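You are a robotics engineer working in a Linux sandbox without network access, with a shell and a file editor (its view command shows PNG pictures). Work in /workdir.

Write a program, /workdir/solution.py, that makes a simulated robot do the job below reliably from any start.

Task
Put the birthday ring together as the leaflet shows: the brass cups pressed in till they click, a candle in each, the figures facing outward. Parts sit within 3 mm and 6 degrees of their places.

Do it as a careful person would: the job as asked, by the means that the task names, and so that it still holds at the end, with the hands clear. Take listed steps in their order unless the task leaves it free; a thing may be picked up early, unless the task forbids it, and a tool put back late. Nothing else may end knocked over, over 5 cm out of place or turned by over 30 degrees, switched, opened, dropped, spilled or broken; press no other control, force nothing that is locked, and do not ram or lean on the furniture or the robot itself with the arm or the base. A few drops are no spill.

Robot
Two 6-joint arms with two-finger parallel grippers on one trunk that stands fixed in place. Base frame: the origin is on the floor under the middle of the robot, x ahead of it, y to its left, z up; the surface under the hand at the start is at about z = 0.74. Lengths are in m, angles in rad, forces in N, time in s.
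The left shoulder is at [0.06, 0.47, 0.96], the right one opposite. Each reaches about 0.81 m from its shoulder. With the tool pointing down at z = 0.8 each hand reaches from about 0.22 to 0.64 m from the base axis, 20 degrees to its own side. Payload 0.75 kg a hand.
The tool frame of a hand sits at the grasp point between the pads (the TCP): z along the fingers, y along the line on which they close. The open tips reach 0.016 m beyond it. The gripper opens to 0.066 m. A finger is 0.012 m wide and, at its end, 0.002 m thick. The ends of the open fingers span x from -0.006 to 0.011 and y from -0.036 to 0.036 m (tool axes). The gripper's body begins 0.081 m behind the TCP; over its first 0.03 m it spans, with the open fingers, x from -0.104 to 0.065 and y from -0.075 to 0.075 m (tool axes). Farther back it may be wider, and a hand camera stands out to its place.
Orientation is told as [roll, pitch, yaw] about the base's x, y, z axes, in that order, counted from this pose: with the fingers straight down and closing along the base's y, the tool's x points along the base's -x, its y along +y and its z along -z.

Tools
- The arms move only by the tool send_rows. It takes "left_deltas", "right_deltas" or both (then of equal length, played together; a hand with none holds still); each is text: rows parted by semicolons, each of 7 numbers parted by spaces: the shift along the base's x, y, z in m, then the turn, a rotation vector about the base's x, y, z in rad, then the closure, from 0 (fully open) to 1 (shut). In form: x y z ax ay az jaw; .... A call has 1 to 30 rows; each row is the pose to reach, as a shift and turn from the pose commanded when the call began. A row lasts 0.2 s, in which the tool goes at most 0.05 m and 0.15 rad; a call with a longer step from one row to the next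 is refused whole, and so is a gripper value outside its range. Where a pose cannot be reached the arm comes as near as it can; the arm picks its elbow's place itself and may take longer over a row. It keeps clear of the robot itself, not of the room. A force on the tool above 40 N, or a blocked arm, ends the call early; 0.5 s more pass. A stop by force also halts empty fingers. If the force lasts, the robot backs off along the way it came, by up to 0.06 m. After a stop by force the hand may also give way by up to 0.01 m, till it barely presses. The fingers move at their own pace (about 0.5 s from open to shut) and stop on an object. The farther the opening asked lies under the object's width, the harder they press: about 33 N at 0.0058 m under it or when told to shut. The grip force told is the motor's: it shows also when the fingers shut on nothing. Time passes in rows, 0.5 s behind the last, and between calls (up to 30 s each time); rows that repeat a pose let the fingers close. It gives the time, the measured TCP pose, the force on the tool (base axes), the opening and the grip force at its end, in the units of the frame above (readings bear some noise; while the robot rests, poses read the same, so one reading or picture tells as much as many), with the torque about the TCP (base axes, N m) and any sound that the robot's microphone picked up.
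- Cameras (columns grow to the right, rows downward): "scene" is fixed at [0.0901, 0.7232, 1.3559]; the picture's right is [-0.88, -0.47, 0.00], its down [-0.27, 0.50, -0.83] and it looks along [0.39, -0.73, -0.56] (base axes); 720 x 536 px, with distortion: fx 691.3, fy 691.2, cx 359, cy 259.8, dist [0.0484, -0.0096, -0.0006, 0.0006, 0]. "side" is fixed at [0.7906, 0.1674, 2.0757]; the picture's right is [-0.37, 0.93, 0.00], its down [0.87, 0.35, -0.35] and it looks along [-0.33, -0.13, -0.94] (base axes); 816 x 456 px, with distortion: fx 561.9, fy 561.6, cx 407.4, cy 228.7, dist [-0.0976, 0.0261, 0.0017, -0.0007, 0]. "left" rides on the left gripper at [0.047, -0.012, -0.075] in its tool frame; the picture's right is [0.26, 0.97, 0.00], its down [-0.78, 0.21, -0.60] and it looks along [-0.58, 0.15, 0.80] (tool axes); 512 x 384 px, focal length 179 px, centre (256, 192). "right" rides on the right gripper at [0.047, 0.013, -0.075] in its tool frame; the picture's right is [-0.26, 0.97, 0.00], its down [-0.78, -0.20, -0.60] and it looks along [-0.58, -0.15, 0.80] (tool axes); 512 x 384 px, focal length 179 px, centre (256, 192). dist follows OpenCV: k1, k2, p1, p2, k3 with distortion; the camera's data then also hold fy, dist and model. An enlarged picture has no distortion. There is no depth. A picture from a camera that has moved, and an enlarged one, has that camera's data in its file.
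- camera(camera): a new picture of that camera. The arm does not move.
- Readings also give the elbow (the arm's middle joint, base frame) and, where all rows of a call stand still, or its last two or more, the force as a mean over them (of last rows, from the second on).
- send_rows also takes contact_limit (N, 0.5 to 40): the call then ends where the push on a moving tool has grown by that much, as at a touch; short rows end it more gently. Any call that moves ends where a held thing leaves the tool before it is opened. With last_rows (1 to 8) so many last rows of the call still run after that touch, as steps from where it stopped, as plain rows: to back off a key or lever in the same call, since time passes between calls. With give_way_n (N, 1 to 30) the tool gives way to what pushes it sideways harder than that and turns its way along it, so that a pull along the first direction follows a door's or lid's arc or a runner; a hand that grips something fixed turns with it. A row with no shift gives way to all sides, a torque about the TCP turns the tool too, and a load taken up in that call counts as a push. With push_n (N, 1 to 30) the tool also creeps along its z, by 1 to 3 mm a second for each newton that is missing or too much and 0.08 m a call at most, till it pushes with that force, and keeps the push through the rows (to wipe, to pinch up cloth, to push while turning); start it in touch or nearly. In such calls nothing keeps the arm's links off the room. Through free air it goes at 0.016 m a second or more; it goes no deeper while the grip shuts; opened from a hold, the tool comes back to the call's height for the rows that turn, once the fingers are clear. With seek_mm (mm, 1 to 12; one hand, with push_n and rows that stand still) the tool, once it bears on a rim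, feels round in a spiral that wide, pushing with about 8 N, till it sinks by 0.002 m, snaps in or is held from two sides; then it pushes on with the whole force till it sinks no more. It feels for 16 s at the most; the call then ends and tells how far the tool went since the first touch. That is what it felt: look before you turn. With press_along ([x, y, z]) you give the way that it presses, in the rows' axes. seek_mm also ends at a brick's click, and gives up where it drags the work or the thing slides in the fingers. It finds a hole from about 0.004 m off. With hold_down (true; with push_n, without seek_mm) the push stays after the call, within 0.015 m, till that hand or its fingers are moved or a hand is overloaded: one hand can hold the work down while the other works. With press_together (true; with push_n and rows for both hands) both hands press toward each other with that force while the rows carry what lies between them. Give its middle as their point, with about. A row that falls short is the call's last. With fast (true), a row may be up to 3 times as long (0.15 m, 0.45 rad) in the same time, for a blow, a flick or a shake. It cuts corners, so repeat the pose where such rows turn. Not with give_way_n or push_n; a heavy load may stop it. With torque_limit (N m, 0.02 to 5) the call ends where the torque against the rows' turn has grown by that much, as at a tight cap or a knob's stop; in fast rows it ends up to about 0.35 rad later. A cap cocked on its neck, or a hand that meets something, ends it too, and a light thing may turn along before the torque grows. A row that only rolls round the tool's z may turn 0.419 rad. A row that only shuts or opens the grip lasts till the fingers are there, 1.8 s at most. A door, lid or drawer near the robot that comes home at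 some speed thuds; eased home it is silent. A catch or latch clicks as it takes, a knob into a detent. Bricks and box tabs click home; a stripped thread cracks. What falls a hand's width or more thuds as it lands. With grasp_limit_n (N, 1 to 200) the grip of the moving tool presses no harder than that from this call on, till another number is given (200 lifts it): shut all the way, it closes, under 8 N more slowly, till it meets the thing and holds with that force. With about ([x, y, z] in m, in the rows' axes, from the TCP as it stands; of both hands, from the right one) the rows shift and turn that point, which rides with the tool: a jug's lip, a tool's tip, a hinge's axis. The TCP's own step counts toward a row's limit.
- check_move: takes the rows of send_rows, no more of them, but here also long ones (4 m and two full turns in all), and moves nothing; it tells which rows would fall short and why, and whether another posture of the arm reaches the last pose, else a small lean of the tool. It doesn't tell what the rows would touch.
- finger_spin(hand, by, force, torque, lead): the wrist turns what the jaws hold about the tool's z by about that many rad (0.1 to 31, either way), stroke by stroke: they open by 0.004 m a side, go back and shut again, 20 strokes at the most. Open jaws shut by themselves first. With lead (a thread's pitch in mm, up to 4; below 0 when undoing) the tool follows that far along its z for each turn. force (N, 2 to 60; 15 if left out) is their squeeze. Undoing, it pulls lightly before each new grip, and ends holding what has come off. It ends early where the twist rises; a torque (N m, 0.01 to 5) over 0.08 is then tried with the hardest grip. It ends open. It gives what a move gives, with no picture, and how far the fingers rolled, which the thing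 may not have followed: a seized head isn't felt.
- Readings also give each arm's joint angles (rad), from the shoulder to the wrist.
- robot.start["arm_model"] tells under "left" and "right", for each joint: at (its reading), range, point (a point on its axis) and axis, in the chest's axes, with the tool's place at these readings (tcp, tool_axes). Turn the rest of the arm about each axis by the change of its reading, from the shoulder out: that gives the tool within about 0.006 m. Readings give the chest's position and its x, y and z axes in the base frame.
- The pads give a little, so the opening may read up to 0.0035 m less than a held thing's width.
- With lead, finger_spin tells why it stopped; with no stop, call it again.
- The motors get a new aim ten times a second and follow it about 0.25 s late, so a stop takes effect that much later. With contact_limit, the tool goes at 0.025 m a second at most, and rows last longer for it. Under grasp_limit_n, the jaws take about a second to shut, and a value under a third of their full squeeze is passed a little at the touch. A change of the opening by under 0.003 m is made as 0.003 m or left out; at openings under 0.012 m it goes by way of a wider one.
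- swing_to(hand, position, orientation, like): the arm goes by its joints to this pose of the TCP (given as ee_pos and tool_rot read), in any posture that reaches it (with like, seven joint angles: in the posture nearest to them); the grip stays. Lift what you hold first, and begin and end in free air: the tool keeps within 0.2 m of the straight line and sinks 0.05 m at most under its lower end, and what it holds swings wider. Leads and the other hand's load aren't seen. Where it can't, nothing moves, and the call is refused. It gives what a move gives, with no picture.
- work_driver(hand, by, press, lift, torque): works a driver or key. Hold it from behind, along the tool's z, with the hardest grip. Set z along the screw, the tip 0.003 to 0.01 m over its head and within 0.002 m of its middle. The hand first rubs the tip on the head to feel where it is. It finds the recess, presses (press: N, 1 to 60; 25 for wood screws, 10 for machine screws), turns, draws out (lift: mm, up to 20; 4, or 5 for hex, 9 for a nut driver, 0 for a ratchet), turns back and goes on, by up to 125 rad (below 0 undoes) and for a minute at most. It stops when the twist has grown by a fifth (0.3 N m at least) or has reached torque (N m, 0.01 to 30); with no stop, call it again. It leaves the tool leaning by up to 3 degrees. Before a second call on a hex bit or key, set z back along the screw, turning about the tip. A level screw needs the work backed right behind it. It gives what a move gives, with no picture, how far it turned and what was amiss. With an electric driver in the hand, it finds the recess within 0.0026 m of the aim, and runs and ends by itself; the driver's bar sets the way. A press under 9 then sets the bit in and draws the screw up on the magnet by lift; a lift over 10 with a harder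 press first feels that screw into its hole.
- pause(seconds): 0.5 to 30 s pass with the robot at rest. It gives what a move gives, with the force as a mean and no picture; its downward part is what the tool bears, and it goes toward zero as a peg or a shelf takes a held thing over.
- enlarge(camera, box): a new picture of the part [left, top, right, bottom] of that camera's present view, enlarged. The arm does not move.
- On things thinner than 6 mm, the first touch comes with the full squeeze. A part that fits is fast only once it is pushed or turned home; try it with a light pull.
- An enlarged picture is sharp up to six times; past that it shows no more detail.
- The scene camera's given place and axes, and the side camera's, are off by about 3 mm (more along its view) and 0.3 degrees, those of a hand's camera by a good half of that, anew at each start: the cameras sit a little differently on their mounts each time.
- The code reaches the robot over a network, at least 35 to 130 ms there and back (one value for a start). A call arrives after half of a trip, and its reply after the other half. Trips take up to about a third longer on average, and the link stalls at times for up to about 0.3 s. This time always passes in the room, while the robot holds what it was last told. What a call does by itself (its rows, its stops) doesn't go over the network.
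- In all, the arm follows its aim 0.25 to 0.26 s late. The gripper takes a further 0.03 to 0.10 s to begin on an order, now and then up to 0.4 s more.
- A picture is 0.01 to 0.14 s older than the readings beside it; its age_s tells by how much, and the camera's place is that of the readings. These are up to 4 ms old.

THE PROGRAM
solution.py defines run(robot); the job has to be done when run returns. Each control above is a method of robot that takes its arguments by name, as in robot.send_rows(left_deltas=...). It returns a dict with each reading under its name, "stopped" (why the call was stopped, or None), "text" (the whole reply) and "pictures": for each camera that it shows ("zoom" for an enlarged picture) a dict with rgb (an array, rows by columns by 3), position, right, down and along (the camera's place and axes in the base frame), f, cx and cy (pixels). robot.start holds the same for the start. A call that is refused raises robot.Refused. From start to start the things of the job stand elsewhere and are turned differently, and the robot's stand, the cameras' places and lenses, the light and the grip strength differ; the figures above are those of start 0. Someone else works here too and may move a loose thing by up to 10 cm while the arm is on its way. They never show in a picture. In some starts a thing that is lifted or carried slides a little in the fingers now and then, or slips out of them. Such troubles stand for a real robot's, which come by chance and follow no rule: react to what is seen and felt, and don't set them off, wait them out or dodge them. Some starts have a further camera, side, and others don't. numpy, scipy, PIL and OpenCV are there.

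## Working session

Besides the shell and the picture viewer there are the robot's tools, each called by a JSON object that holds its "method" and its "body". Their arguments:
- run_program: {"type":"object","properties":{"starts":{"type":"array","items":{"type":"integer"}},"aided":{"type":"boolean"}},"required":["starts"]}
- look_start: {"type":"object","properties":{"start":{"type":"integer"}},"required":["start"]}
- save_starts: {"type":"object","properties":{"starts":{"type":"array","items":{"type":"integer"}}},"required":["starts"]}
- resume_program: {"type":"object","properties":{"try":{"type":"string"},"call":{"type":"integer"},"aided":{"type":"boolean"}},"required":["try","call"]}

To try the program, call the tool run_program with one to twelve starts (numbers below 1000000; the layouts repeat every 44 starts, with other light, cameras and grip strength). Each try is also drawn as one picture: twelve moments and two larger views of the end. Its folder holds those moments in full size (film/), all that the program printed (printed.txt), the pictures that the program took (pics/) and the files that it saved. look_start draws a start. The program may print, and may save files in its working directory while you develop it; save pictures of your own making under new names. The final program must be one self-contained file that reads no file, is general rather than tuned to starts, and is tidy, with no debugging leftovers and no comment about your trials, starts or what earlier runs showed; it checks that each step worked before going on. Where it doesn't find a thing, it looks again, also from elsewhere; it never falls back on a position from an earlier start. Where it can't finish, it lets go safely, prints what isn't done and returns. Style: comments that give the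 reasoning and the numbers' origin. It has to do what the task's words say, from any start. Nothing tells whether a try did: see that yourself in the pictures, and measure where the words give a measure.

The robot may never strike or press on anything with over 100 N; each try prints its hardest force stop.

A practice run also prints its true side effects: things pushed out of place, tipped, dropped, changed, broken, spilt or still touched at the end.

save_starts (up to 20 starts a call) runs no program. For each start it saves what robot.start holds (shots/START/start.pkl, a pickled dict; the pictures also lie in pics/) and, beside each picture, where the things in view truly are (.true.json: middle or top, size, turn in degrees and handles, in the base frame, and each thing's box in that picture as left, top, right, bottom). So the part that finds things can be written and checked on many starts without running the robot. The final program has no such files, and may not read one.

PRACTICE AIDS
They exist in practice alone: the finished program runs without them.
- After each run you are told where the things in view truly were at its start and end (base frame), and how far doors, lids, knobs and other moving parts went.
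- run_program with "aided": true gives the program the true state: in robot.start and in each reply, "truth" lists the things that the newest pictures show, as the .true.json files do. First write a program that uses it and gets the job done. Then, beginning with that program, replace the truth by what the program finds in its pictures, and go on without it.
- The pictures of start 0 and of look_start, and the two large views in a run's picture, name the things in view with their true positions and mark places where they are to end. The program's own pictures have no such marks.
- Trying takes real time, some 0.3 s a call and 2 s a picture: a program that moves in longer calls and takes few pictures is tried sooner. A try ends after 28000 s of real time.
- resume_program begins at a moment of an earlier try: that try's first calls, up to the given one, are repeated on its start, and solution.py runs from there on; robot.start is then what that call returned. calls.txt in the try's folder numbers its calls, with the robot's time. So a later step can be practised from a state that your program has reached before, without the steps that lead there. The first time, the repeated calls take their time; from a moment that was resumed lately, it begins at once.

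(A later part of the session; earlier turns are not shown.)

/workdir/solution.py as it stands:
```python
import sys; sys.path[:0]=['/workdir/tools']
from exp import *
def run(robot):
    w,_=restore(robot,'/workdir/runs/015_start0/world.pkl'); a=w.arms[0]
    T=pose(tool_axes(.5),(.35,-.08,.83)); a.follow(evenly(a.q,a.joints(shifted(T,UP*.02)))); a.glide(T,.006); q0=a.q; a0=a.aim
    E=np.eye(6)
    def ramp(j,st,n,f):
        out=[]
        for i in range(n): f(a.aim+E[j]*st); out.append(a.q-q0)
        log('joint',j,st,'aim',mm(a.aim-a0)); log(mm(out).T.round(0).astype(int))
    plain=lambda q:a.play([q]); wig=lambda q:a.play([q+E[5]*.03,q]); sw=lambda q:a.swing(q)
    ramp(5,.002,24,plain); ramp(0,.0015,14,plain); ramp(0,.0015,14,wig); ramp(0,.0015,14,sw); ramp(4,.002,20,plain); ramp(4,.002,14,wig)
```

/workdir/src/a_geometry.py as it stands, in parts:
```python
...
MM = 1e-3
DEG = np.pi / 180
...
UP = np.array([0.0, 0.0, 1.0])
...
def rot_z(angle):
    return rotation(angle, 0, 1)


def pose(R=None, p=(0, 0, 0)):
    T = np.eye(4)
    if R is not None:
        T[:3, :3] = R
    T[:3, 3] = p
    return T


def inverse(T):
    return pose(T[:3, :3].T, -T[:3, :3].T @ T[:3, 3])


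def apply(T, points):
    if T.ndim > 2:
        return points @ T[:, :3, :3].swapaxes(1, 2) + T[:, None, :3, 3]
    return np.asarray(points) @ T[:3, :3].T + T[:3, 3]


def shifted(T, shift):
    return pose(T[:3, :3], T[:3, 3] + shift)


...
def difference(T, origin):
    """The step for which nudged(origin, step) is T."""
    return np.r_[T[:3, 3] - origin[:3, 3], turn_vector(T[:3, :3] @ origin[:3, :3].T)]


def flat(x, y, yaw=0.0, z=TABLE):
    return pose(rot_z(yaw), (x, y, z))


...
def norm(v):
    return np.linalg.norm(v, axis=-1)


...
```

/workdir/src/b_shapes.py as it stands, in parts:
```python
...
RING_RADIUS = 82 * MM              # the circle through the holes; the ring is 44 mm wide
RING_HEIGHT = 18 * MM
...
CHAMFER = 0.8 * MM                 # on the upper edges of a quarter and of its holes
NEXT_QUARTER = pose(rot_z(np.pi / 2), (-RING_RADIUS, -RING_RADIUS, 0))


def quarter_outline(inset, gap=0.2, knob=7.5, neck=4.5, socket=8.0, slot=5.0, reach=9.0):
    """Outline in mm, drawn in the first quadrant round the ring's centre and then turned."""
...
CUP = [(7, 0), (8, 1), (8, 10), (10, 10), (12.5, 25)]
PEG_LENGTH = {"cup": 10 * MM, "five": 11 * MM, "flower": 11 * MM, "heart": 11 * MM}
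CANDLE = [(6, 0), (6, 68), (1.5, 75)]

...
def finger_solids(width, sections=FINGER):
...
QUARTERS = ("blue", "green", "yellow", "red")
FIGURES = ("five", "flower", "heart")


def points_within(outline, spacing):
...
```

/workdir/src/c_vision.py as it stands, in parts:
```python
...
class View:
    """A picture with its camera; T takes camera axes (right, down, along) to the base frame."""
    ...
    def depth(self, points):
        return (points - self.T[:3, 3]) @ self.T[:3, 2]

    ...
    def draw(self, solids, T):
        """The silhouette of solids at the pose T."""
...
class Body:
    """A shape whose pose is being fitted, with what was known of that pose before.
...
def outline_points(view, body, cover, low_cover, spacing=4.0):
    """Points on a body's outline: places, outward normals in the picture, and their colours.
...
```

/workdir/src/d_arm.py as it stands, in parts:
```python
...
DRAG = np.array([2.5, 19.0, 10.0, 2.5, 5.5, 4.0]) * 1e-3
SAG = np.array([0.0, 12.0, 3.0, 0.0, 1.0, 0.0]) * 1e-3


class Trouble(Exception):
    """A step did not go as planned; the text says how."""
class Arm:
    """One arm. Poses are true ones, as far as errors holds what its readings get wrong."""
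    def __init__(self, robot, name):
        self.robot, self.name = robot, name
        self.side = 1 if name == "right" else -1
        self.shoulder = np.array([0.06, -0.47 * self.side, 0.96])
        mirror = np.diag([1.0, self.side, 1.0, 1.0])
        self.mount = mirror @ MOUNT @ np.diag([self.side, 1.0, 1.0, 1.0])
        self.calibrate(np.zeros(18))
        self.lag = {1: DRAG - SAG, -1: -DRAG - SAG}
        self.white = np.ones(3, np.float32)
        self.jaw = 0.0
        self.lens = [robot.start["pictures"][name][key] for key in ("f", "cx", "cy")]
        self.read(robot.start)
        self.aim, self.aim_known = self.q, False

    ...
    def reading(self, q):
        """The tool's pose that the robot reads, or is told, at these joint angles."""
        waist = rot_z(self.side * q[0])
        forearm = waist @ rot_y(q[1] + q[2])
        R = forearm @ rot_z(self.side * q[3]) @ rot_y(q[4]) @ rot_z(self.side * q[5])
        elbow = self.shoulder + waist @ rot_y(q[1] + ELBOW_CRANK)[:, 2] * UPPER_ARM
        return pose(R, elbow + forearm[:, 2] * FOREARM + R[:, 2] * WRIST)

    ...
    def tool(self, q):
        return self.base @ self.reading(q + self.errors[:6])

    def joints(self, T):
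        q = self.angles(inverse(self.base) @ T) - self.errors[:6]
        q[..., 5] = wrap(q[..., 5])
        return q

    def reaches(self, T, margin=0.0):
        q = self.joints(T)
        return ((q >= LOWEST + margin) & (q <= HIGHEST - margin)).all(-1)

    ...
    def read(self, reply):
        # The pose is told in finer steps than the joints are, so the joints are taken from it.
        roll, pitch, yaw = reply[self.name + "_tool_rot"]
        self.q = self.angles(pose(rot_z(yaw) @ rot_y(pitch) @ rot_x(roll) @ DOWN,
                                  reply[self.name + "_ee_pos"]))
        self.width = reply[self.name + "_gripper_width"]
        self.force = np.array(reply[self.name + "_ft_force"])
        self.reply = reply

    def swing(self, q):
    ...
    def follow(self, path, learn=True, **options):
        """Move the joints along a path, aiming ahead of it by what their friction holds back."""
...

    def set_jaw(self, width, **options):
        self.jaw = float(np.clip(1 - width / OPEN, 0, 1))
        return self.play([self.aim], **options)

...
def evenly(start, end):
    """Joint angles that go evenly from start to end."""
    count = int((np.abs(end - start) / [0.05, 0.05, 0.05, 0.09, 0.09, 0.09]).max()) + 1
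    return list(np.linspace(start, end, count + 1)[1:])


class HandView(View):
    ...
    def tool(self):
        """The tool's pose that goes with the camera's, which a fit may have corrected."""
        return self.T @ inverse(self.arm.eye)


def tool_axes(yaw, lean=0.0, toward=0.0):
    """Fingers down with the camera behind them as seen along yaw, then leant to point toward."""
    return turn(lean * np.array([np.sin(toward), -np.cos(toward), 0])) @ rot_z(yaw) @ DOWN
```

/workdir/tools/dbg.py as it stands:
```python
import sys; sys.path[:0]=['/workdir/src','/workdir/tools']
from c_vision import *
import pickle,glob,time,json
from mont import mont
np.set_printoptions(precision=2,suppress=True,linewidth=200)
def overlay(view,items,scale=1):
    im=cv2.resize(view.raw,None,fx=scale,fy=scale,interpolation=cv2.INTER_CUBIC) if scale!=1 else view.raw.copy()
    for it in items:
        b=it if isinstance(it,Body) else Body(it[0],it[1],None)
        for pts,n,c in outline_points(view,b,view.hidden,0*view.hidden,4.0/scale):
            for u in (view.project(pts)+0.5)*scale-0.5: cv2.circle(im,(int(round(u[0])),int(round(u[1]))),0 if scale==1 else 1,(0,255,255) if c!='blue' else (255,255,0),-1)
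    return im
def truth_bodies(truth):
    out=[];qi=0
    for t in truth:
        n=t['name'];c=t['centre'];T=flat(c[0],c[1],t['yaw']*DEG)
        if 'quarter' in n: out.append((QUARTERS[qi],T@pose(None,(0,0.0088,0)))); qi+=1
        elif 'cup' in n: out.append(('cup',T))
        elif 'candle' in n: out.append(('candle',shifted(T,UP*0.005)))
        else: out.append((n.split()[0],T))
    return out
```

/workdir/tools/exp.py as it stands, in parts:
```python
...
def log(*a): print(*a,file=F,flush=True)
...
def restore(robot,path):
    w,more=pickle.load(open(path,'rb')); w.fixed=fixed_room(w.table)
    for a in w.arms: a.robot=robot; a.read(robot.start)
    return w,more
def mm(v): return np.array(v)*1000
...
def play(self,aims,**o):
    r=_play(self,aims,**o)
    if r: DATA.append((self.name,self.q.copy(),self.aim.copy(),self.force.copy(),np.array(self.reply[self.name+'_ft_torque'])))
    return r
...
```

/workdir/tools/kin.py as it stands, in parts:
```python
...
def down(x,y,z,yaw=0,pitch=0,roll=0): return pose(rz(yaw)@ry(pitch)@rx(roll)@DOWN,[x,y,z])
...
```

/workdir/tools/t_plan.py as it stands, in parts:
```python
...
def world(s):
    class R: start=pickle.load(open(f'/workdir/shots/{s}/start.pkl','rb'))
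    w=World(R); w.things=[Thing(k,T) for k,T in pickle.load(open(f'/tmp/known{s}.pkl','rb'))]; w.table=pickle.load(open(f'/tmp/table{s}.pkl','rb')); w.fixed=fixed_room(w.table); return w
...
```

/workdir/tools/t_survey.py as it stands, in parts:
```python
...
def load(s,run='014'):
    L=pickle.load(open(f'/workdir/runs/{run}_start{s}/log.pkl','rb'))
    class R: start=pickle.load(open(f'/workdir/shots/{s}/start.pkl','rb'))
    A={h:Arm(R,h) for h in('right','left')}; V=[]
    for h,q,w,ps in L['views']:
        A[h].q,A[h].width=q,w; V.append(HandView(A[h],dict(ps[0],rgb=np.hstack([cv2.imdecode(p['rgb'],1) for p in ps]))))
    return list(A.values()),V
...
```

```bash
cd /workdir && cat runs/019_start0/solution.py; head -40 runs/019_start0/log.txt; echo; cat runs/021_start0/log.txt; tail -5 runs/018_start0/calls.txt | cut -c1-200
```

```text
import sys; sys.path[:0]=['/workdir/tools']
from exp import *
def slopes(a,point):
    at=pose(None,point); T=a.T@at
    return np.array([difference(a.tool(a.q+d)@at,T) for d in np.eye(6)*1e-5]).T/1e-5
def nudge(a,dq,keep=()):
    mid=(a.lag[1]+a.lag[-1])/2
    aim=a.q+np.where(dq==0,mid,dq+np.where(dq>0,a.lag[1],a.lag[-1]))
    for j in keep: aim[j]=a.aim[j]
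    q=a.q; a.play([aim]); return a.q-q
def run(robot):
    w,_=restore(robot,'/workdir/runs/015_start0/world.pkl'); a=w.arms[0]; rng=np.random.default_rng(1); p=np.array([.0025,0,.032]); R=[]
    for n in range(30):
        T=pose(tool_axes(rng.uniform(-1,2),rng.choice([0,0,.14,.28]),1.0),(rng.uniform(.27,.40),rng.uniform(-.12,0),.81))
        if not a.reaches(T,.05): continue
        a.follow(evenly(a.q,a.joints(shifted(T,np.r_[rng.normal(0,.002,2),.02]))))
        a.glide(shifted(T,UP*.008),0.006); target=apply(T,p); es=[]
        for i in range(7):
            J=slopes(a,p); dq=np.linalg.solve(J[:3,:3],target-apply(a.T,p))
            miss=target-apply(a.T,p); miss=(miss-J[:3,1]*miss[2]/J[2,1])[:2]; es.append(norm(miss)*1000)
            if es[-1]<.5 or i==6: break
            d=np.r_[dq[0]*(abs(dq[0])>5e-4),0,dq[2]*(abs(dq[2])>1e-3),0,0,0]; l=a.aim-a.q; got=nudge(a,d,[1]); R.append((d,got,l,a.aim-a.q))
        h=apply(a.T,p)[2]-target[2]
        got=nudge(a,np.r_[0,dq[1]+.005,0,0,0,0]); J=slopes(a,p); miss=target-apply(a.T,p); z=-miss[2]; miss=(miss-J[:3,1]*miss[2]/J[2,1])[:2]
        log(np.array(es),'h',round(h*1000,1),'final',round(norm(miss)*1000,1),'z',round(z*1000,1),mm(got))
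    pickle.dump(R,open('r.pkl','wb'))
[2.4 1.4 0.8 1.4 1.  0.3] h 11.5 final 0.3 z -2.0 [ 0.2 26.6 -0.5 -1.8 -2.8  0. ]
[3.7 1.8 1.6 1.7 1.5 1.1 0.9] h 8.9 final 0.4 z -2.6 [-0.1 22.7  2.  -0.2 -6.  -0.7]
[2.1 1.2 0.9 0.7 0.6 0.4] h 8.1 final 0.8 z -0.9 [-0.5 18.4 -0.6  6.2 -1.3 -7.2]
[2.8 0.9 0.8 0.6 0.4] h 7.9 final 1.0 z -0.5 [ 1.2 18.5  0.6  1.6  0.  -0.6]
[1.4 1.4 1.  1.4 0.1] h 4.1 final 0.6 z -1.8 [ 1.8 11.  -0.5 -1.7 -0.1  3. ]
[4.1 2.3 1.  0.7 0.9 1.4 0.9] h 10.5 final 0.7 z -1.8 [-0.5 22.   2.7  2.8 -5.  -1.9]
[3.7 1.1 1.  0.1] h 9.8 final 0.1 z -0.2 [ 0.7 20.3  0.6 -1.5 -2.1 -1. ]
[1.9 1.5 0.6 0.9 0.4] h 8.9 final 0.7 z -1.5 [-0.2 18.7  1.   1.5 -0.6 -0.1]
[2.5 1.2 0.9 0.3] h 6.9 final 1.0 z -1.9 [ 0.2 16.2  1.2  1.8  0.8 -2.2]
[3.9 1.2 0.7 0.4] h 13.2 final 0.6 z 1.1 [ 0.7 24.8 -0.  -2.1  0.   3.4]
[1.5 0.2] h 8.8 final 0.8 z -4.4 [ 0.2 27.9 -8.4  0.9  5.4  0.2]
[3.  2.9 1.7 0.7 1.  0.4] h 9.0 final 0.9 z -3.5 [ 0.4 23.9 -1.2  2.3  0.8  1.3]
[1.9 0.5] h 9.4 final 1.5 z -2.9 [ 1.2 22.9 -1.7 -4.1 -3.9  3.5]
[1.6 1.1 0.6 0.7 1.3 1.  0.6] h 8.8 final 0.7 z -2.2 [-0.8 21.5  1.   3.5  0.3 -5. ]
[2.7 1.8 1.3 1.1 1.  1.  0.2] h 8.3 final 0.4 z -1.0 [-0.  16.4  1.9  2.2 -3.4 -2.7]
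[3.8 0.1] h 11.5 final 0.8 z 1.4 [ 1.3 21.6 -0.9  1.2 -1.2  1.3]
[2.7 1.2 1.  1.1 0.8 0.7 1. ] h 11.7 final 1.6 z 0.8 [ 0.5 23.  -0.2  2.2 -2.9 -3.5]
[2.7 1.3 0.2] h 8.0 final 0.5 z -2.3 [ 0.9 23.3 -0.5  0.8  0.7 -3.1]
[2.5 1.7 1.2 1.8 0.7 0.4] h 8.1 final 0.7 z -1.8 [ 0.3 18.3  1.2 -0.5 -6.6  0.9]
[3.3 0.6 1.  0.4] h 9.3 final 0.9 z -1.4 [-0.4 23.  -0.2 -2.6 -0.5  1.4]
[2.2 0.6 1.1 0.5] h 7.9 final 0.7 z -1.8 [ 0.3 19.   0.5  0.2 -1.9  0.6]
[3.  1.5 1.8 1.4 1.3 1.2 1.2] h 8.4 final 1.3 z -0.3 [ 0.3 16.7  1.3  0.3 -2.4 -0.8]
[2.7 1.9 1.  0.4] h 8.7 final 0.9 z -0.6 [-1.6 19.2  0.4  2.2 -2.6 -5.5]
[3.8 1.9 2.1 0.5 0.3] h 8.6 final 0.7 z -2.1 [ 0.5 21.4  3.1 -3.4 -2.8  1.3]
[3.1 1.2 0.8 0.6 0.4] h 10.1 final 0.3 z -3.1 [ 0.3 24.9 -1.1  3.4 -0.3 -3.3]
[3.3 1.8 1.4 0.9 0.7 0.6 0.4] h 9.9 final 0.8 z -4.8 [-0.  33.4 -2.2  8.8  0.5 -8.7]
[3.1 1.3 0.9 0.6 0.4] h 8.0 final 0.4 z -3.3 [-1.4 22.9 -0.4  4.7 -0.8 -5.2]
[3.3 1.6 1.1 0.5 0.7 1.1 0.5] h 8.4 final 0.9 z -1.8 [ 0.3 17.9  2.9  0.4 -1.6 -0.5]
[4.9 1.3 0.1] h 10.0 final 0.7 z -2.2 [ 0.9 25.5  0.5 -6.6  2.1  7.4]
[2.7 1.4 1.4 1.1 1.1 0.9 0.7] h 8.0 final 0.5 z -3.1 [-0.7 19.5  1.6  2.4 -0.9 -3.5]

joint 5 0.002 aim [ 0.  0.  0.  0.  0. 48.]
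[[ 0  0  0  2  2  2  3  4  4  5  5  4  4  4  5  4  4  4  4  4  4  5  4  4]
 [ 0  0  1  1  2  2  2  2  4  4  3  3  3  3  3  3  4  4  4  5  5  6  6  6]
 [ 1  3  2  4  3  5  6  6  4  6  9  8  9 10  9 10 10 10 10  8  8  8  7  8]
 [ 0 -1  0  0 -2 -2 -4 -4 -3 -5 -7 -5 -5 -5 -7 -4 -3 -3 -3 -5 -5 -5 -5 -3]
 [-1 -4 -2 -5 -3 -6 -6 -6 -4 -5 -8 -5 -6 -7 -6 -6 -5 -5 -6 -1 -1  0  0 -1]
 [ 0  9  9 13 12 19 24 25 24 26 34 32 32 32 34 39 39 39 39 48 49 49 49 53]]
joint 0 0.0015 aim [21.  0.  0.  0.  0. 48.]
[[ 5  5  6  6  8 10 12 13 14 15 15 17 20 22]
 [ 6  6  6  7  6  6  7  6  7  7  7  7  8  9]
 [ 7  7  6  6  7  7  6  8  7  9  8  8  5  5]
 [-3 -3 -3 -3 -4 -4 -4 -4 -3 -3  0 -1 -1 -1]
 [-1 -1 -1  0 -3 -3 -2 -4 -3 -4 -2  2  3  3]
 [54 55 56 53 53 54 54 55 54 55 50 50 51 52]]
joint 0 0.0015 aim [42.  0.  0.  0.  0. 48.]
[[26 26 27 28 32 33 33 34 37 38 40 42 42 43]
 [ 9  8  8  7  8  9  9  8  9  9  9 10  9  9]
 [ 5  5  8  9  7  7  7  7  6  6  7  5  8  9]
 [-6 -6 -3 -1 -6 -6 -6 -6 -6 -6 -5 -4 -2 -2]
 [ 2 -1 -3 -5  0  0  0  0  0  0 -3 -1 -3 -4]
 [60 61 58 55 56 60 59 60 58 56 57 61 54 50]]
joint 0 0.0015 aim [63.  0.  0.  0.  0. 48.]
[[44 44 47 48 50 50 53 53 56 57 57 60 61 63]
 [ 9  9  9  9  9  9 11 11  9  9 10 11 11 11]
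 [ 9  9  8  7  9  8  6  6  8  8  7  6  6  7]
 [-2 -2 -2 -2 -2 -2 -2 -2 -2 -2 -2 -2 -2 -2]
 [-3 -4 -3 -3 -3 -3 -3 -3 -3 -4 -3 -3 -3 -4]
 [49 51 54 54 56 53 54 54 53 56 55 56 55 56]]
joint 4 0.002 aim [63.  0.  0.  0. 40. 48.]
[[64 64 63 65 65 65 66 66 67 66 66 66 66 66 65 65 66 66 66 66]
 [11 11 12  9 10  9 10 10 11 10 10 10 12 12 12 11 11 11 11 12]
 [ 7  7  6 10  8  9  9  8  6  8  8  9  6  6  6  7  6  6  6  5]
 [-2 -2 -1 -5 -3 -4 -4 -4 -5 -4 -4 -4 -2 -2 -1 -1 -6 -5 -5 -5]
 [-4 -4 -2  4  9  6  6  7 15 13 13 12 19 19 21 20 33 33 33 33]
 [56 56 55 58 58 59 60 60 61 60 60 60 59 59 59 58 58 58 58 58]]
joint 4 0.002 aim [63.  0.  0.  0. 68. 48.]
[[66 66 66 65 65 66 66 66 66 65 65 66 66 66]
 [13 12 12 13 13 13 14 13 12 13 14 13 14 15]
 [ 3  3  4  3  4  3  2  3  5  3  1  2  2 -4]
 [-3 -2 -4 -2 -2 -2 -2 -6 -2 -2 -5 -4 -2 -4]
 [42 41 41 46 46 52 52 51 53 57 58 59 60 70]
 [61 62 60 58 62 60 57 61 57 57 64 63 57 63]]
144 217.5 s send_rows
145 218.7 s send_rows
146 219.8 s send_rows
147 221.0 s send_rows
148 221.1 s enlarge
```

```bash
cd /workdir && cat > solution.py <<'EOF'
import sys; sys.path[:0]=['/workdir/tools']
from exp import *
def slopes(a,point):
    at=pose(None,point); T=a.T@at
    return np.array([difference(a.tool(a.q+d)@at,T) for d in np.eye(6)*1e-5]).T/1e-5
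def run(robot):
    w,_=restore(robot,'/workdir/runs/015_start0/world.pkl'); a=w.arms[0]; rng=np.random.default_rng(1); p=np.array([.0025,0,.045]); R={}
    rows=lambda q:a.play([q])
    for n in range(60):
        mode='ABC'[n%3]; f1=rows if mode=='A' else a.swing; f2=a.swing if mode=='B' else rows
        while True:
            T=pose(tool_axes(rng.uniform(-1,2),rng.choice([0,0,.14,.28]),1.0),(rng.uniform(.27,.40),rng.uniform(-.12,0),.82))
            if a.reaches(T,.05): break
        a.follow(evenly(a.q,a.joints(shifted(T,np.r_[rng.normal(0,.002,2),.016]))))
        q=a.joints(T); q[1]+=0.007/slopes(a,p)[2,1]; a.follow(list(np.linspace(a.q,q,4)[1:])); target=apply(T,p); es=[]
        for i in range(8):
            J=slopes(a,p); miss=target-apply(a.T,p); dq=np.linalg.solve(J[:3,:3],miss)
            left=(miss-J[:3,1]*miss[2]/J[2,1])[:2]; es.append(norm(left)*1000)
            if es[-1]<.45 or i==7: break
            d=np.r_[dq[0]*(abs(dq[0])>5e-4),0,dq[2]*(abs(dq[2])>1e-3),0,0,0]; mid=(a.lag[1]+a.lag[-1])/2
            aim=a.q+np.where(d==0,mid,d+np.where(d>0,a.lag[1],a.lag[-1])); aim[1]=a.q[1]+mid[1]; f1(aim)
        h=-miss[2]; mid=(a.lag[1]+a.lag[-1])/2; aim=a.q+mid; aim[1]=a.q[1]+miss[2]/J[2,1]+a.lag[1][1]; q0=a.q; f2(aim)
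        J=slopes(a,p); miss=target-apply(a.T,p); z=-miss[2]; left=(miss-J[:3,1]*miss[2]/J[2,1])[:2]
        log(mode,np.array(es),'h',round(h*1000,1),'final',round(norm(left)*1000,1),'z',round(z*1000,1),mm(a.q-q0))
        R.setdefault(mode,[]).append((len(es),es[-1],norm(left)*1000,z*1000,h*1000))
    for m,v in R.items():
        v=np.array(v); print(m,v.mean(0).round(2).tolist(),v.std(0).round(2).tolist(),v.max(0).round(2).tolist())
EOF
```

```text
(no output)
```

{"method": "resume_program", "body": {"try": "015_start0", "call": 64}}

```text
start 0: the program ran to its end; ended at 626 s after 392 calls; force stops 0; side effects: none; picture: runs/022_start0/film.png
truly, at the start (base frame, m): ring quarter middle [0.537, 0.026, 0.749], turned -174.0 degrees; ring quarter middle [0.508, 0.255, 0.749], turned -63.0 degrees; ring quarter middle [0.338, -0.029, 0.749], turned 105.0 degrees; ring quarter middle [0.32, 0.249, 0.749], turned 37.0 degrees; birthday candle middle [0.562, -0.109, 0.785], turned 180.0 degrees; birthday candle middle [0.562, -0.148, 0.785], turned 180.0 degrees; birthday candle middle [0.562, -0.187, 0.785], turned 180.0 degrees; birthday candle middle [0.562, -0.226, 0.785], turned 180.0 degrees; birthday candle middle [0.562, -0.265, 0.785], turned 180.0 degrees; heart figure middle [0.348, -0.146, 0.764], turned 26.0 degrees; flower figure middle [0.517, -0.357, 0.768], turned 3.0 degrees; five figure middle [0.476, -0.051, 0.771], turned -64.0 degrees; brass candle cup middle [0.44, 0.129, 0.752], turned 69.0 degrees; brass candle cup middle [0.364, 0.139, 0.752], turned -6.0 degrees; brass candle cup middle [0.271, -0.258, 0.752], turned 144.0 degrees; brass candle cup middle [0.371, -0.336, 0.752], turned -170.0 degrees
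truly, at the end (base frame, m): ring quarter middle [0.537, 0.026, 0.749], turned -174.0 degrees; ring quarter middle [0.508, 0.255, 0.749], turned -63.0 degrees; ring quarter middle [0.338, -0.029, 0.749], turned 105.0 degrees; ring quarter middle [0.32, 0.249, 0.749], turned 37.0 degrees; birthday candle middle [0.562, -0.109, 0.785], turned 180.0 degrees; birthday candle middle [0.562, -0.148, 0.785], turned 180.0 degrees; birthday candle middle [0.562, -0.187, 0.785], turned 180.0 degrees; birthday candle middle [0.562, -0.226, 0.785], turned 180.0 degrees; birthday candle middle [0.562, -0.265, 0.785], turned 180.0 degrees; heart figure middle [0.348, -0.146, 0.764], turned 26.0 degrees; flower figure middle [0.517, -0.357, 0.768], turned 3.0 degrees; five figure middle [0.476, -0.051, 0.771], turned -64.0 degrees; brass candle cup middle [0.44, 0.129, 0.752], turned 69.0 degrees; brass candle cup middle [0.364, 0.139, 0.752], turned -6.0 degrees; brass candle cup middle [0.271, -0.258, 0.752], turned 144.0 degrees; brass candle cup middle [0.371, -0.336, 0.752], turned -170.0 degrees
A [4.45, 0.38, 0.59, 0.63, 6.9] [2.22, 0.32, 0.31, 1.56, 3.17] [8.0, 1.42, 1.76, 3.51, 11.46]
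B [4.4, 0.4, 0.79, 0.87, 7.32] [2.65, 0.38, 0.53, 0.98, 2.04] [8.0, 1.88, 2.11, 2.64, 10.13]
C [4.35, 0.44, 0.75, 0.8, 7.06] [2.46, 0.54, 0.6, 1.27, 1.78] [8.0, 2.56, 3.03, 2.44, 11.33]
```

```bash
cd /workdir && grep -E "^(B|C)" runs/022_start0/log.txt | head -30
```

```text
B [0.7 1.  0.5 0.8 0.2] h 8.1 final 0.3 z 0.3 [-1.  15.2  1.4  1.5 -2.7 -2.1]
C [1.3 0.6 0.3] h 7.2 final 1.3 z 0.7 [-0.1 11.4  2.  -0.4  1.6 -0.5]
B [2.7 0.7 1.6 1.  0.6 0.6 0.4] h 2.9 final 0.5 z 0.2 [-0.6  5.1 -0.5 -1.1  0.4 -2.3]
C [1.1 0.1] h 9.8 final 0.6 z -2.7 [ 0.  23.5 -0.2  1.7 -1.8 -0.2]
B [2.1 1.2 1.6 1.2 1.6 1.1 1.  1.9] h 3.5 final 2.1 z -1.0 [ 0.5  7.5  1.2 -2.4 -0.1  0.7]
C [1.1 0.2] h 7.1 final 1.2 z -0.5 [ 2.1 17.  -4.9 -0.4  5.1  3.4]
B [0.5 0.7 0.3] h 5.9 final 0.8 z -0.3 [-0.6 10.3  1.7  0.4  0.1 -1.8]
C [1.5 0.6 1.  0.8 1.1 1.2 0.2] h 11.3 final 0.9 z 1.5 [ 0.4 16.1  4.2  2.3 -2.9 -1.1]
B [1.  0.5 0.3] h 8.4 final 0.8 z 2.4 [ 0.  12.1  0.2  1.5 -2.5 -1. ]
C [2.  1.4 0.2] h 4.3 final 0.5 z 0.9 [ 1.3  7.2 -1.5 -2.7 -0.4  2. ]
B [1.7 0.1] h 10.1 final 0.5 z 2.3 [ 0.5 17.2 -1.8 -0.1  0.1 -0. ]
C [0.4] h 8.0 final 0.4 z 1.5 [ 0.3 13.5  1.9  0.3 -3.2 -1. ]
B [2.2 0.2] h 3.7 final 0.7 z 0.2 [-1.1  6.2  2.   3.5  0.3 -3. ]
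C [0.8 1.2 0.7 1.8 0.3] h 6.1 final 0.6 z 1.9 [ 0.3  4.6  6.9 -0.2 -9.6 -0.7]
B [1.3 0.8 1.1 1.1 1.6 1.3 0.4] h 9.1 final 1.5 z 2.6 [-0.1 15.9 -4.7  3.   1.7 -4. ]
C [1.9 0.5 0.8 0.9 0.6 1.3 1.  0.7] h 8.6 final 0.9 z 1.9 [-0.9 16.1 -3.   1.3  1.3 -2.2]
B [1.7 1.  1.3 0.9 0.5 0.9 0.5 0.2] h 9.2 final 1.1 z 1.5 [-0.5 17.  -0.3 -4.6 -1.5  8.4]
C [1.2 1.7 1.2 0.9 0.7 1.8 1.2 0.3] h 7.4 final 0.5 z 0.1 [-0.6 14.9 -1.3  0.9  2.6 -1.1]
B [0.4] h 9.0 final 1.7 z 1.0 [ 1.9 17.   0.3  3.  -1.4 -1.5]
C [0.5 0.1] h 4.6 final 0.2 z -0.5 [ 0.7  8.5  1.8 -1.9 -1.9 -0.5]
B [0.3] h 6.9 final 1.3 z 0.8 [-0.3 11.3  1.7  1.6 -6.6 -1.8]
C [2.2 1.4 0.6 0.6 0.2] h 5.0 final 0.4 z 2.0 [ 0.3  3.8  4.   0.  -3.6 -0.4]
B [2.2 0.6 0.6 1.2 0.9 0.2] h 6.2 final 0.2 z 0.8 [ 0.2 11.3 -2.  -0.7  0.1  0.2]
C [1.9 1.2 0.6 1.4 1.8 1.2 0.2] h 6.4 final 0.3 z 2.3 [ 0.5  9.4 -1.7 -0.9 -0.2  1.2]
B [0.4] h 7.0 final 0.4 z 0.7 [ 1.  12.4  1.3 -2.9 -2.1  2.3]
C [0.8 0.4] h 7.3 final 0.4 z 2.4 [-0.8  9.8 -1.7  2.3  2.  -3.2]
B [1.6 1.1 1.1 0.4] h 7.5 final 0.2 z 2.0 [-0.6 13.1 -1.9  3.7  0.  -4.4]
C [0.7 0.5 1.5 1.5 1.4 0.7 0.9 2.6] h 8.4 final 3.0 z -0.1 [ 0.8 19.8  0.1  2.  -2.  -0.1]
B [1.5 0.5 1.2 0.6 0.5 0.7 0.6 0.3] h 8.0 final 1.4 z -0.3 [ 0.4 17.   3.4  5.5 -0.9 -3.3]
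C [1.  0.8 0.8 0.2] h 4.4 final 0.7 z 0.1 [ 1.1  7.6  3.2 -2.5 -2.4  2.2]
```

```bash
cd /workdir && cat > /tmp/t.py <<'EOF'
import sys; sys.path[:0]=['/workdir/src','/workdir/tools']
from d_arm import *
import pickle
L=pickle.load(open('runs/008_start0/log.pkl','rb'))
class R: start=pickle.load(open('shots/0/start.pkl','rb'))
a=Arm(R,'right'); D=[];E=[]
print(L['right'][0].keys(), type(L['right'][0]['r']))
for e in L['right']:
    r=e['r']
    try: a.read(r)
    except Exception as x: print(x, list(r)); break
    j=np.delete(r['right_joint angles'],2); D.append(a.q-j); E.append(difference(a.reading(j),a.reading(a.q)))
np.set_printoptions(precision=2,suppress=True)
print(np.mean(D,0)*1e3,np.std(D,0)*1e3); print(np.mean(E,0)*1e3,np.std(E,0)*1e3); print(r['right_joint angles'],r['right_tool_rot'],r['right_ee_pos'])
EOF
python /tmp/t.py
```

```text
dict_keys(['q', 'qc', 'T', 'r', 'pic']) <class 'dict'>
[ 0.22  0.13  0.06 -0.36 -0.28  1.16] [0.82 0.76 0.98 1.39 1.07 1.36]
[-0.01 -0.09  0.04 -0.18  0.21  0.72] [0.33 0.26 0.38 0.93 1.17 1.11]
[0.855, 0.644, 0.0, 1.089, 0.059, 1.087, 0.307] [0.159, -0.288, 0.504] [0.4376, -0.0203, 0.9264]
```

```bash
cd /workdir && cat > /tmp/t.py <<'EOF'
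import sys; sys.path[:0]=['/workdir/src','/workdir/tools']
from i_plan import *
import pickle
class R: start=pickle.load(open('shots/0/start.pkl','rb'))
KNOB=np.array([82*np.sin(np.pi/4)+9*np.cos(np.pi/4),82*np.cos(np.pi/4)-82-9*np.sin(np.pi/4),0])*MM
SOCK=apply(NEXT_QUARTER,KNOB)
for name in ('right','left'):
    a=Arm(R,name); G=flat(.4,0); pic=dict(R.start['pictures'][name]); pic['rgb']=np.zeros((768,1024,3),np.uint8); pic.update(f=358,cx=512,cy=384)
    rows={}
    for g in GRIPS['red']:
        v=View(pic,np.ones(3,np.float32)); H=shifted(G,UP*.025); tool=H@g.T; v.T=tool@a.eye
        cover=cv2.dilate(v.draw(finger_solids(.044),tool)|v.draw(SOLIDS['red'],H),np.ones((9,9),np.uint8)); out=[]
        for N,p in ((G@inverse(NEXT_QUARTER),KNOB),(G@NEXT_QUARTER,SOCK)):
            pts=outline_points(v,Body('blue',N,None),cover,cover*0); pts=np.vstack([x[0] for x in pts]) if pts else np.zeros((0,3))
            out.append(int((norm(pts-apply(G,p))<.045).sum()))
        c=apply(g.T,PINCH); at=round(np.arctan2(c[0],c[1]+.082)/DEG); yaw=int(g.T[0,0]>0)
        rows.setdefault((yaw,at),{})[g.lean]=out
    print(name,'lean',sorted(rows[0,0]))
    for k in sorted(rows): print(k,' '.join('%2d/%2d'%tuple(rows[k][l]) for l in sorted(rows[k])))
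EOF
python /tmp/t.py
```

```text
right lean [-48, -40, -32, -24, -16, -8, 0, 8, 16, 24, 32, 40, 48]
(0, -28) 20/52 14/52  0/57  0/67  0/75  0/87  0/90  0/74  0/68  0/57  0/45  0/31  0/22
(0, -14)  0/47  0/42  0/45  0/51  0/61  0/58  0/59  0/64  0/52  0/39  3/25 12/21 17/10
(0, 0)  0/13  0/ 8  0/19  0/23  0/31  0/30  6/28  7/26 10/20 19/24 25/23 28/18 35/10
(0, 14)  0/ 0  0/ 0  0/ 1  0/ 1  0/ 4  4/13  8/12 17/16 32/17 37/26 47/22 57/19 72/18
(0, 28)  0/ 0  0/ 0  0/ 0  0/ 0  0/ 0  9/ 0 22/ 4 34/11 52/16 64/23 76/26 91/28 106/24
(1, -28)  0/69  0/80  0/81  0/74  0/ 0  0/ 3  0/19  0/22 25/29 27/37 30/45 48/43 61/50
(1, -14)  0/ 0  0/ 0  0/ 0  0/ 0  0/ 2  0/ 3  0/ 5  0/15 21/18 25/26 38/30 57/35 63/33
(1, 0)  0/ 0  0/ 1  0/ 0  5/ 0  2/ 0  5/ 2  7/ 4 14/ 5 14/ 5 31/ 8 51/13 60/17 58/21
(1, 14) 45/12 28/10 25/ 3 23/ 0 19/ 0 26/ 0 30/ 0 49/ 0 56/ 0 66/ 0 75/ 0 63/ 0 56/ 5
(1, 28) 112/35 85/23 69/13 68/ 0 60/ 0 76/ 0 92/ 0 101/ 0 102/ 0 97/ 0 80/ 0 72/ 0 56/ 0
left lean [-48, -40, -32, -24, -16, -8, 0, 8, 16, 24, 32, 40, 48]
(0, -28) 40/109 31/79 21/67  7/58  0/46  0/58  0/63  0/67  0/61  0/59  0/47  0/43  0/34
(0, -14) 20/66 20/56 12/35  0/35  0/23  0/33  0/33  0/42  0/55  0/45  0/44  0/42  3/38
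(0, 0)  0/15  9/ 9  2/ 8  0/14  0/ 8  0/12  0/14  0/19  0/ 9  2/26 12/42 21/40 26/39
(0, 14)  0/ 0  0/ 0  0/ 0  0/ 0  0/ 0  3/ 0  4/ 0 11/ 0 20/13 32/18 41/28 47/41 54/39
(0, 28) 83/ 0 95/ 0 89/ 0 79/ 0  6/ 0 13/ 0 23/ 0 33/ 0 49/17 58/19 68/20 77/33 77/42
(1, -28)  0/ 0  0/ 0  0/ 0  0/ 2  0/ 5  0/ 6 11/13 24/21 33/30 40/40 42/54 44/64 46/79
(1, -14)  0/ 0  0/ 0  0/ 0  4/ 0  4/ 0  5/ 0 15/ 1 17/10 25/19 42/23 35/32 37/38 38/49
(1, 0)  0/ 0  7/ 0  9/ 0  7/ 0 25/ 0 26/ 0 24/ 0 30/ 2 29/ 8 51/17 47/20 30/20 26/24
(1, 14) 57/ 0 62/ 0 65/ 0 67/ 0 76/ 0 78/ 0 76/ 2 73/ 3 74/ 1 68/ 1 50/ 3 41/ 4 26/ 7
(1, 28) 88/13 84/ 7 91/ 0 100/ 0 106/ 0 117/ 0 128/ 0 114/ 1 102/ 0 90/ 0 72/ 0 57/ 0 37/ 0
```

```bash
cd /workdir && python - <<'EOF'
import re
p='src/d_arm.py'; s=open(p).read()
s=s.replace('''SAG = np.array([0.0, 12.0, 3.0, 0.0, 1.0, 0.0]) * 1e-3
''','''SAG = np.array([0.0, 12.0, 3.0, 0.0, 1.0, 0.0]) * 1e-3
# The torque with which each joint follows its aim (N m per rad), from its lag under a known push.
STIFFNESS = np.array([43.0, 265.0, 227.0, 10.0, 37.0, 10.0])
''')
s=s.replace('''        self.jaw = 0.0
        self.lens''','''        self.jaw, self.clicked = 0.0, False
        self.lens''')
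s=s.replace('''        self.force = np.array(reply[self.name + "_ft_force"])
        self.reply = reply
''','''        self.clicked |= any(sound in str(reply.get("heard")) for sound in ("snap", "click"))
        self.reply = reply
''')
s=s.replace('''    def set_jaw(self''','''    def slopes(self, point):
        """How a point of the tool moves, and how the tool turns, with each joint."""
        at = pose(None, point)
        return np.array([difference(self.tool(self.q + step) @ at, self.T @ at)
                         for step in np.eye(6) * 1e-5]).T / 1e-5

    def aim_for(self, step):
        """The aim for a small step; joints that are to stay aim at the middle of their slack."""
        return self.q + step + np.select([step > 0, step < 0], [self.lag[1], self.lag[-1]],
                                         (self.lag[1] + self.lag[-1]) / 2)

    def relax(self):
        return self.play([self.aim_for(np.zeros(6))])

    def dip(self, T, point, span=0.0):
        """Lower a point of the tool through where it is at the pose T, true to about 0.7 mm.

        Joints that set off together stick and slip by a millimetre or two. So the waist and the
        elbow line up 7 mm higher, and the shoulder alone goes down. A feature that spans some
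        length has to be turned right as well.
        """
        hover = self.joints(T)
        hover[1] += 7 * MM / self.slopes(point)[2, 1]
        if not self.follow(list(np.linspace(self.q, hover, 5)[1:])):
            return False
        at, used = pose(None, point), [0, 1, 2, 5][:3 + (span > 0)]
        for nudges_left in range(7, -1, -1):
            J, miss = self.slopes(point), difference(T @ at, self.T @ at)
            left = miss - J[:, 1] * miss[2] / J[2, 1]
            if norm(left[:2]) + span * abs(left[5]) < 0.5 * MM + span * 0.004 or not nudges_left:
                break
            step = np.zeros(6)
            step[used] = np.linalg.solve(J[np.ix_(used, used)], miss[used])
            aim = self.aim_for(step * (np.abs(step) > [0.0005, np.inf, 0.001, 0, 0, 0.002]))
            aim[1] = self.aim[1]
            if not self.play([aim]):
                return False
        aim = self.aim_for(np.eye(6)[1] * (miss[2] - 3 * MM) / J[2, 1])
        return self.play([(self.aim + aim) / 2, aim])

    def sink(self, depth):
        """Go straight down, giving way sideways, till something bears the tool or by this depth.

        The arm gives 1 mm for each newton, so steps of 8 mm press with 8 N at the most.
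        """
        floor = self.T[2, 3] - depth
        while self.T[2, 3] > floor:
            before = self.T
            step = self.joints(shifted(before, -UP * 8 * MM)) - self.q
            aim = self.aim_for(step * [0, 1, 0, 0, 0, 0]) + step * [1, 0, 1, 1, 1, 1]
            if not self.play([aim - step / 2, aim]):
                return False
            if before[2, 3] - self.T[2, 3] < 3 * MM:
                break
        return True

    def press(self, point, force):
        """Press a point of the tool straight down with a force, and ease off again."""
        step = self.slopes(point)[:3].T @ (-UP * force) / STIFFNESS
        step *= np.abs(step) > 0.004
        self.play([self.aim_for(step * share) for share in (0.2, 0.4, 0.6, 0.8, 1, 1, 1, 1, 0.5, 0)])

    def set_jaw(self''')
open(p,'w').write(s)

p='src/b_shapes.py'; s=open(p).read()
s=s.replace('''PEG_LENGTH = {"cup": 10 * MM, "five": 11 * MM, "flower": 11 * MM, "heart": 11 * MM}
''','''# How far each part goes into its hole, a candle into its cup, or a knob into its socket.
DEPTH = {"cup": 10 * MM, "candle": 13 * MM, "five": 11 * MM, "flower": 11 * MM, "heart": 11 * MM}
CUP_HEIGHT = 25 * MM
''')
s=s.replace('''NEXT_QUARTER = pose(rot_z(np.pi / 2), (-RING_RADIUS, -RING_RADIUS, 0))
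''','''NEXT_QUARTER = pose(rot_z(np.pi / 2), (-RING_RADIUS, -RING_RADIUS, 0))
KNOB = (rot_z(45 * DEG) @ [82, -9, 0] - [0, 82, 0]) * MM
SOCKET = apply(NEXT_QUARTER, KNOB)
''')
s=s.replace('''FIGURES = ("five", "flower", "heart")
''','''FIGURES = ("five", "flower", "heart")
DEPTH.update(dict.fromkeys(QUARTERS, RING_HEIGHT))
''')
open(p,'w').write(s)
p='src/i_plan.py'; s=open(p).read()
s=s.replace('PEG_LENGTH','DEPTH'); open(p,'w').write(s)
EOF
cat tools/t_survey.py | head -40; cat tools/t_find.py
```

```text
from dbg import *
from e_finding import *
from truth import things
def load(s,run='014'):
    L=pickle.load(open(f'/workdir/runs/{run}_start{s}/log.pkl','rb'))
    class R: start=pickle.load(open(f'/workdir/shots/{s}/start.pkl','rb'))
    A={h:Arm(R,h) for h in('right','left')}; V=[]
    for h,q,w,ps in L['views']:
        A[h].q,A[h].width=q,w; V.append(HandView(A[h],dict(ps[0],rgb=np.hstack([cv2.imdecode(p['rgb'],1) for p in ps]))))
    return list(A.values()),V
def calib(arms,V,say=print):
    t=time.time(); centres=[]
    for a in arms:
        own=[v for v in V if v.arm is a]; a.white=np.median([table_white(v.raw) for v in own],0)
        for v in own: v.balance(a.white)
        e=np.zeros(18); e[12:15]=camera_shift(own); a.calibrate(e); centres.append(e)
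        for v in own: v.place()
    S=first_sightings(V); say('first',[[sum(s.index==i and s.view.arm is a for s in S) for i in range(4)] for a in arms],round(time.time()-t,1))
    parts=[]
    for i,k in enumerate(QUARTERS):
        own=[s.T for s in S if s.index==i]; T=min(own,key=lambda T:sum(min(norm(T[:2,3]-U[:2,3]),.06) for U in own)); T=flat(*T[:2,3],yaw_of(T))
        parts.append(resting_body(k,T,0.1,1))
    for slack in (None,6*MM,3*MM):
        if slack:
            S=[sighting(v,i,p.kind,p.T,[(o.kind,o.T) for o in parts if o is not p],slack) for i,p in enumerate(parts) for v in showing(V,p.kind,p.T,20)]; n=len(S); S=[s for s in S if s]
        C=adjust(arms,S,parts,centres)
        for v in V: v.place()
        say(len(S),slack and n,*[a.errors[:9]*1000 for a in arms],round(time.time()-t,1))
    return parts,centres
if __name__=='__main__':
  np.set_printoptions(precision=1)
  for s in map(int,sys.argv[1:]):
    arms,V=load(s); parts,c=calib(arms,V); TB=truth_bodies(things(s))
    print(s,'eye',[x[12:15]*1000 for x in c],[a.errors[12:15]*1000 for a in arms],'err',*[difference(p.T,T)[[0,1,5]]*1000 for p,(k,T) in zip(parts,TB)])
def loadcal(s):
    arms,V=load(s); E,W,P,G,c=pickle.load(open(f'/tmp/cal{s}.pkl','rb'))
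    for a,e,w in zip(arms,E,W): a.calibrate(e); a.white=w
    for v in V: v.balance(v.arm.white); v.place()
    return arms,V,list(zip(QUARTERS,P)),[(k,G@T) for k,T in truth_bodies(things(s))]
from t_survey import *
np.set_printoptions(precision=1)
ims=[]
for s in map(int,sys.argv[1:]):
    arms,V,known,TB=loadcal(s); t=time.time(); print('START',s,end=' ')
    for k in ('five','heart','flower','cup','candle'):
        F=find(V,k,known=known); o=[]
        for b in F[:COUNTS[k]+1]:
            d=min(((norm(T[:2,3]-b.T[:2,3]),wrap(2*(yaw_of(T)-yaw_of(b.T)))/2) for kk,T in TB if kk==k))
            o.append(f"[{b.colour_score*100:.0f} {b.score*100:.0f} "+(f"d{d[0]*1000:.0f}"+(f" y{d[1]/DEG:.0f}" if k in FIGURES else '') if d[0]<.01 else f"@{b.T[0,3]:.2f},{b.T[1,3]:.2f}")+(' L' if b.T[2,2]<.9 else '')+"]")
        print(' ',k,len(F),*o,end='\n' if k in('flower','cup','candle') else ''); known+=[(k,b.T) for b in F[:COUNTS[k]]]
    print('  time',round(time.time()-t,1))
    for v in showing(V,'candle',known[-1][1],2):
        u=v.project(known[-1][1][:3,3]+UP*.04).astype(int); u=np.clip(u,[130,90],v.size-[130,90])*3; ims.append(overlay(v,known[-5:],3)[u[1]-270:u[1]+270,u[0]-390:u[0]+390])
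mont(ims[:4],'/tmp/a.png',2,600)
```

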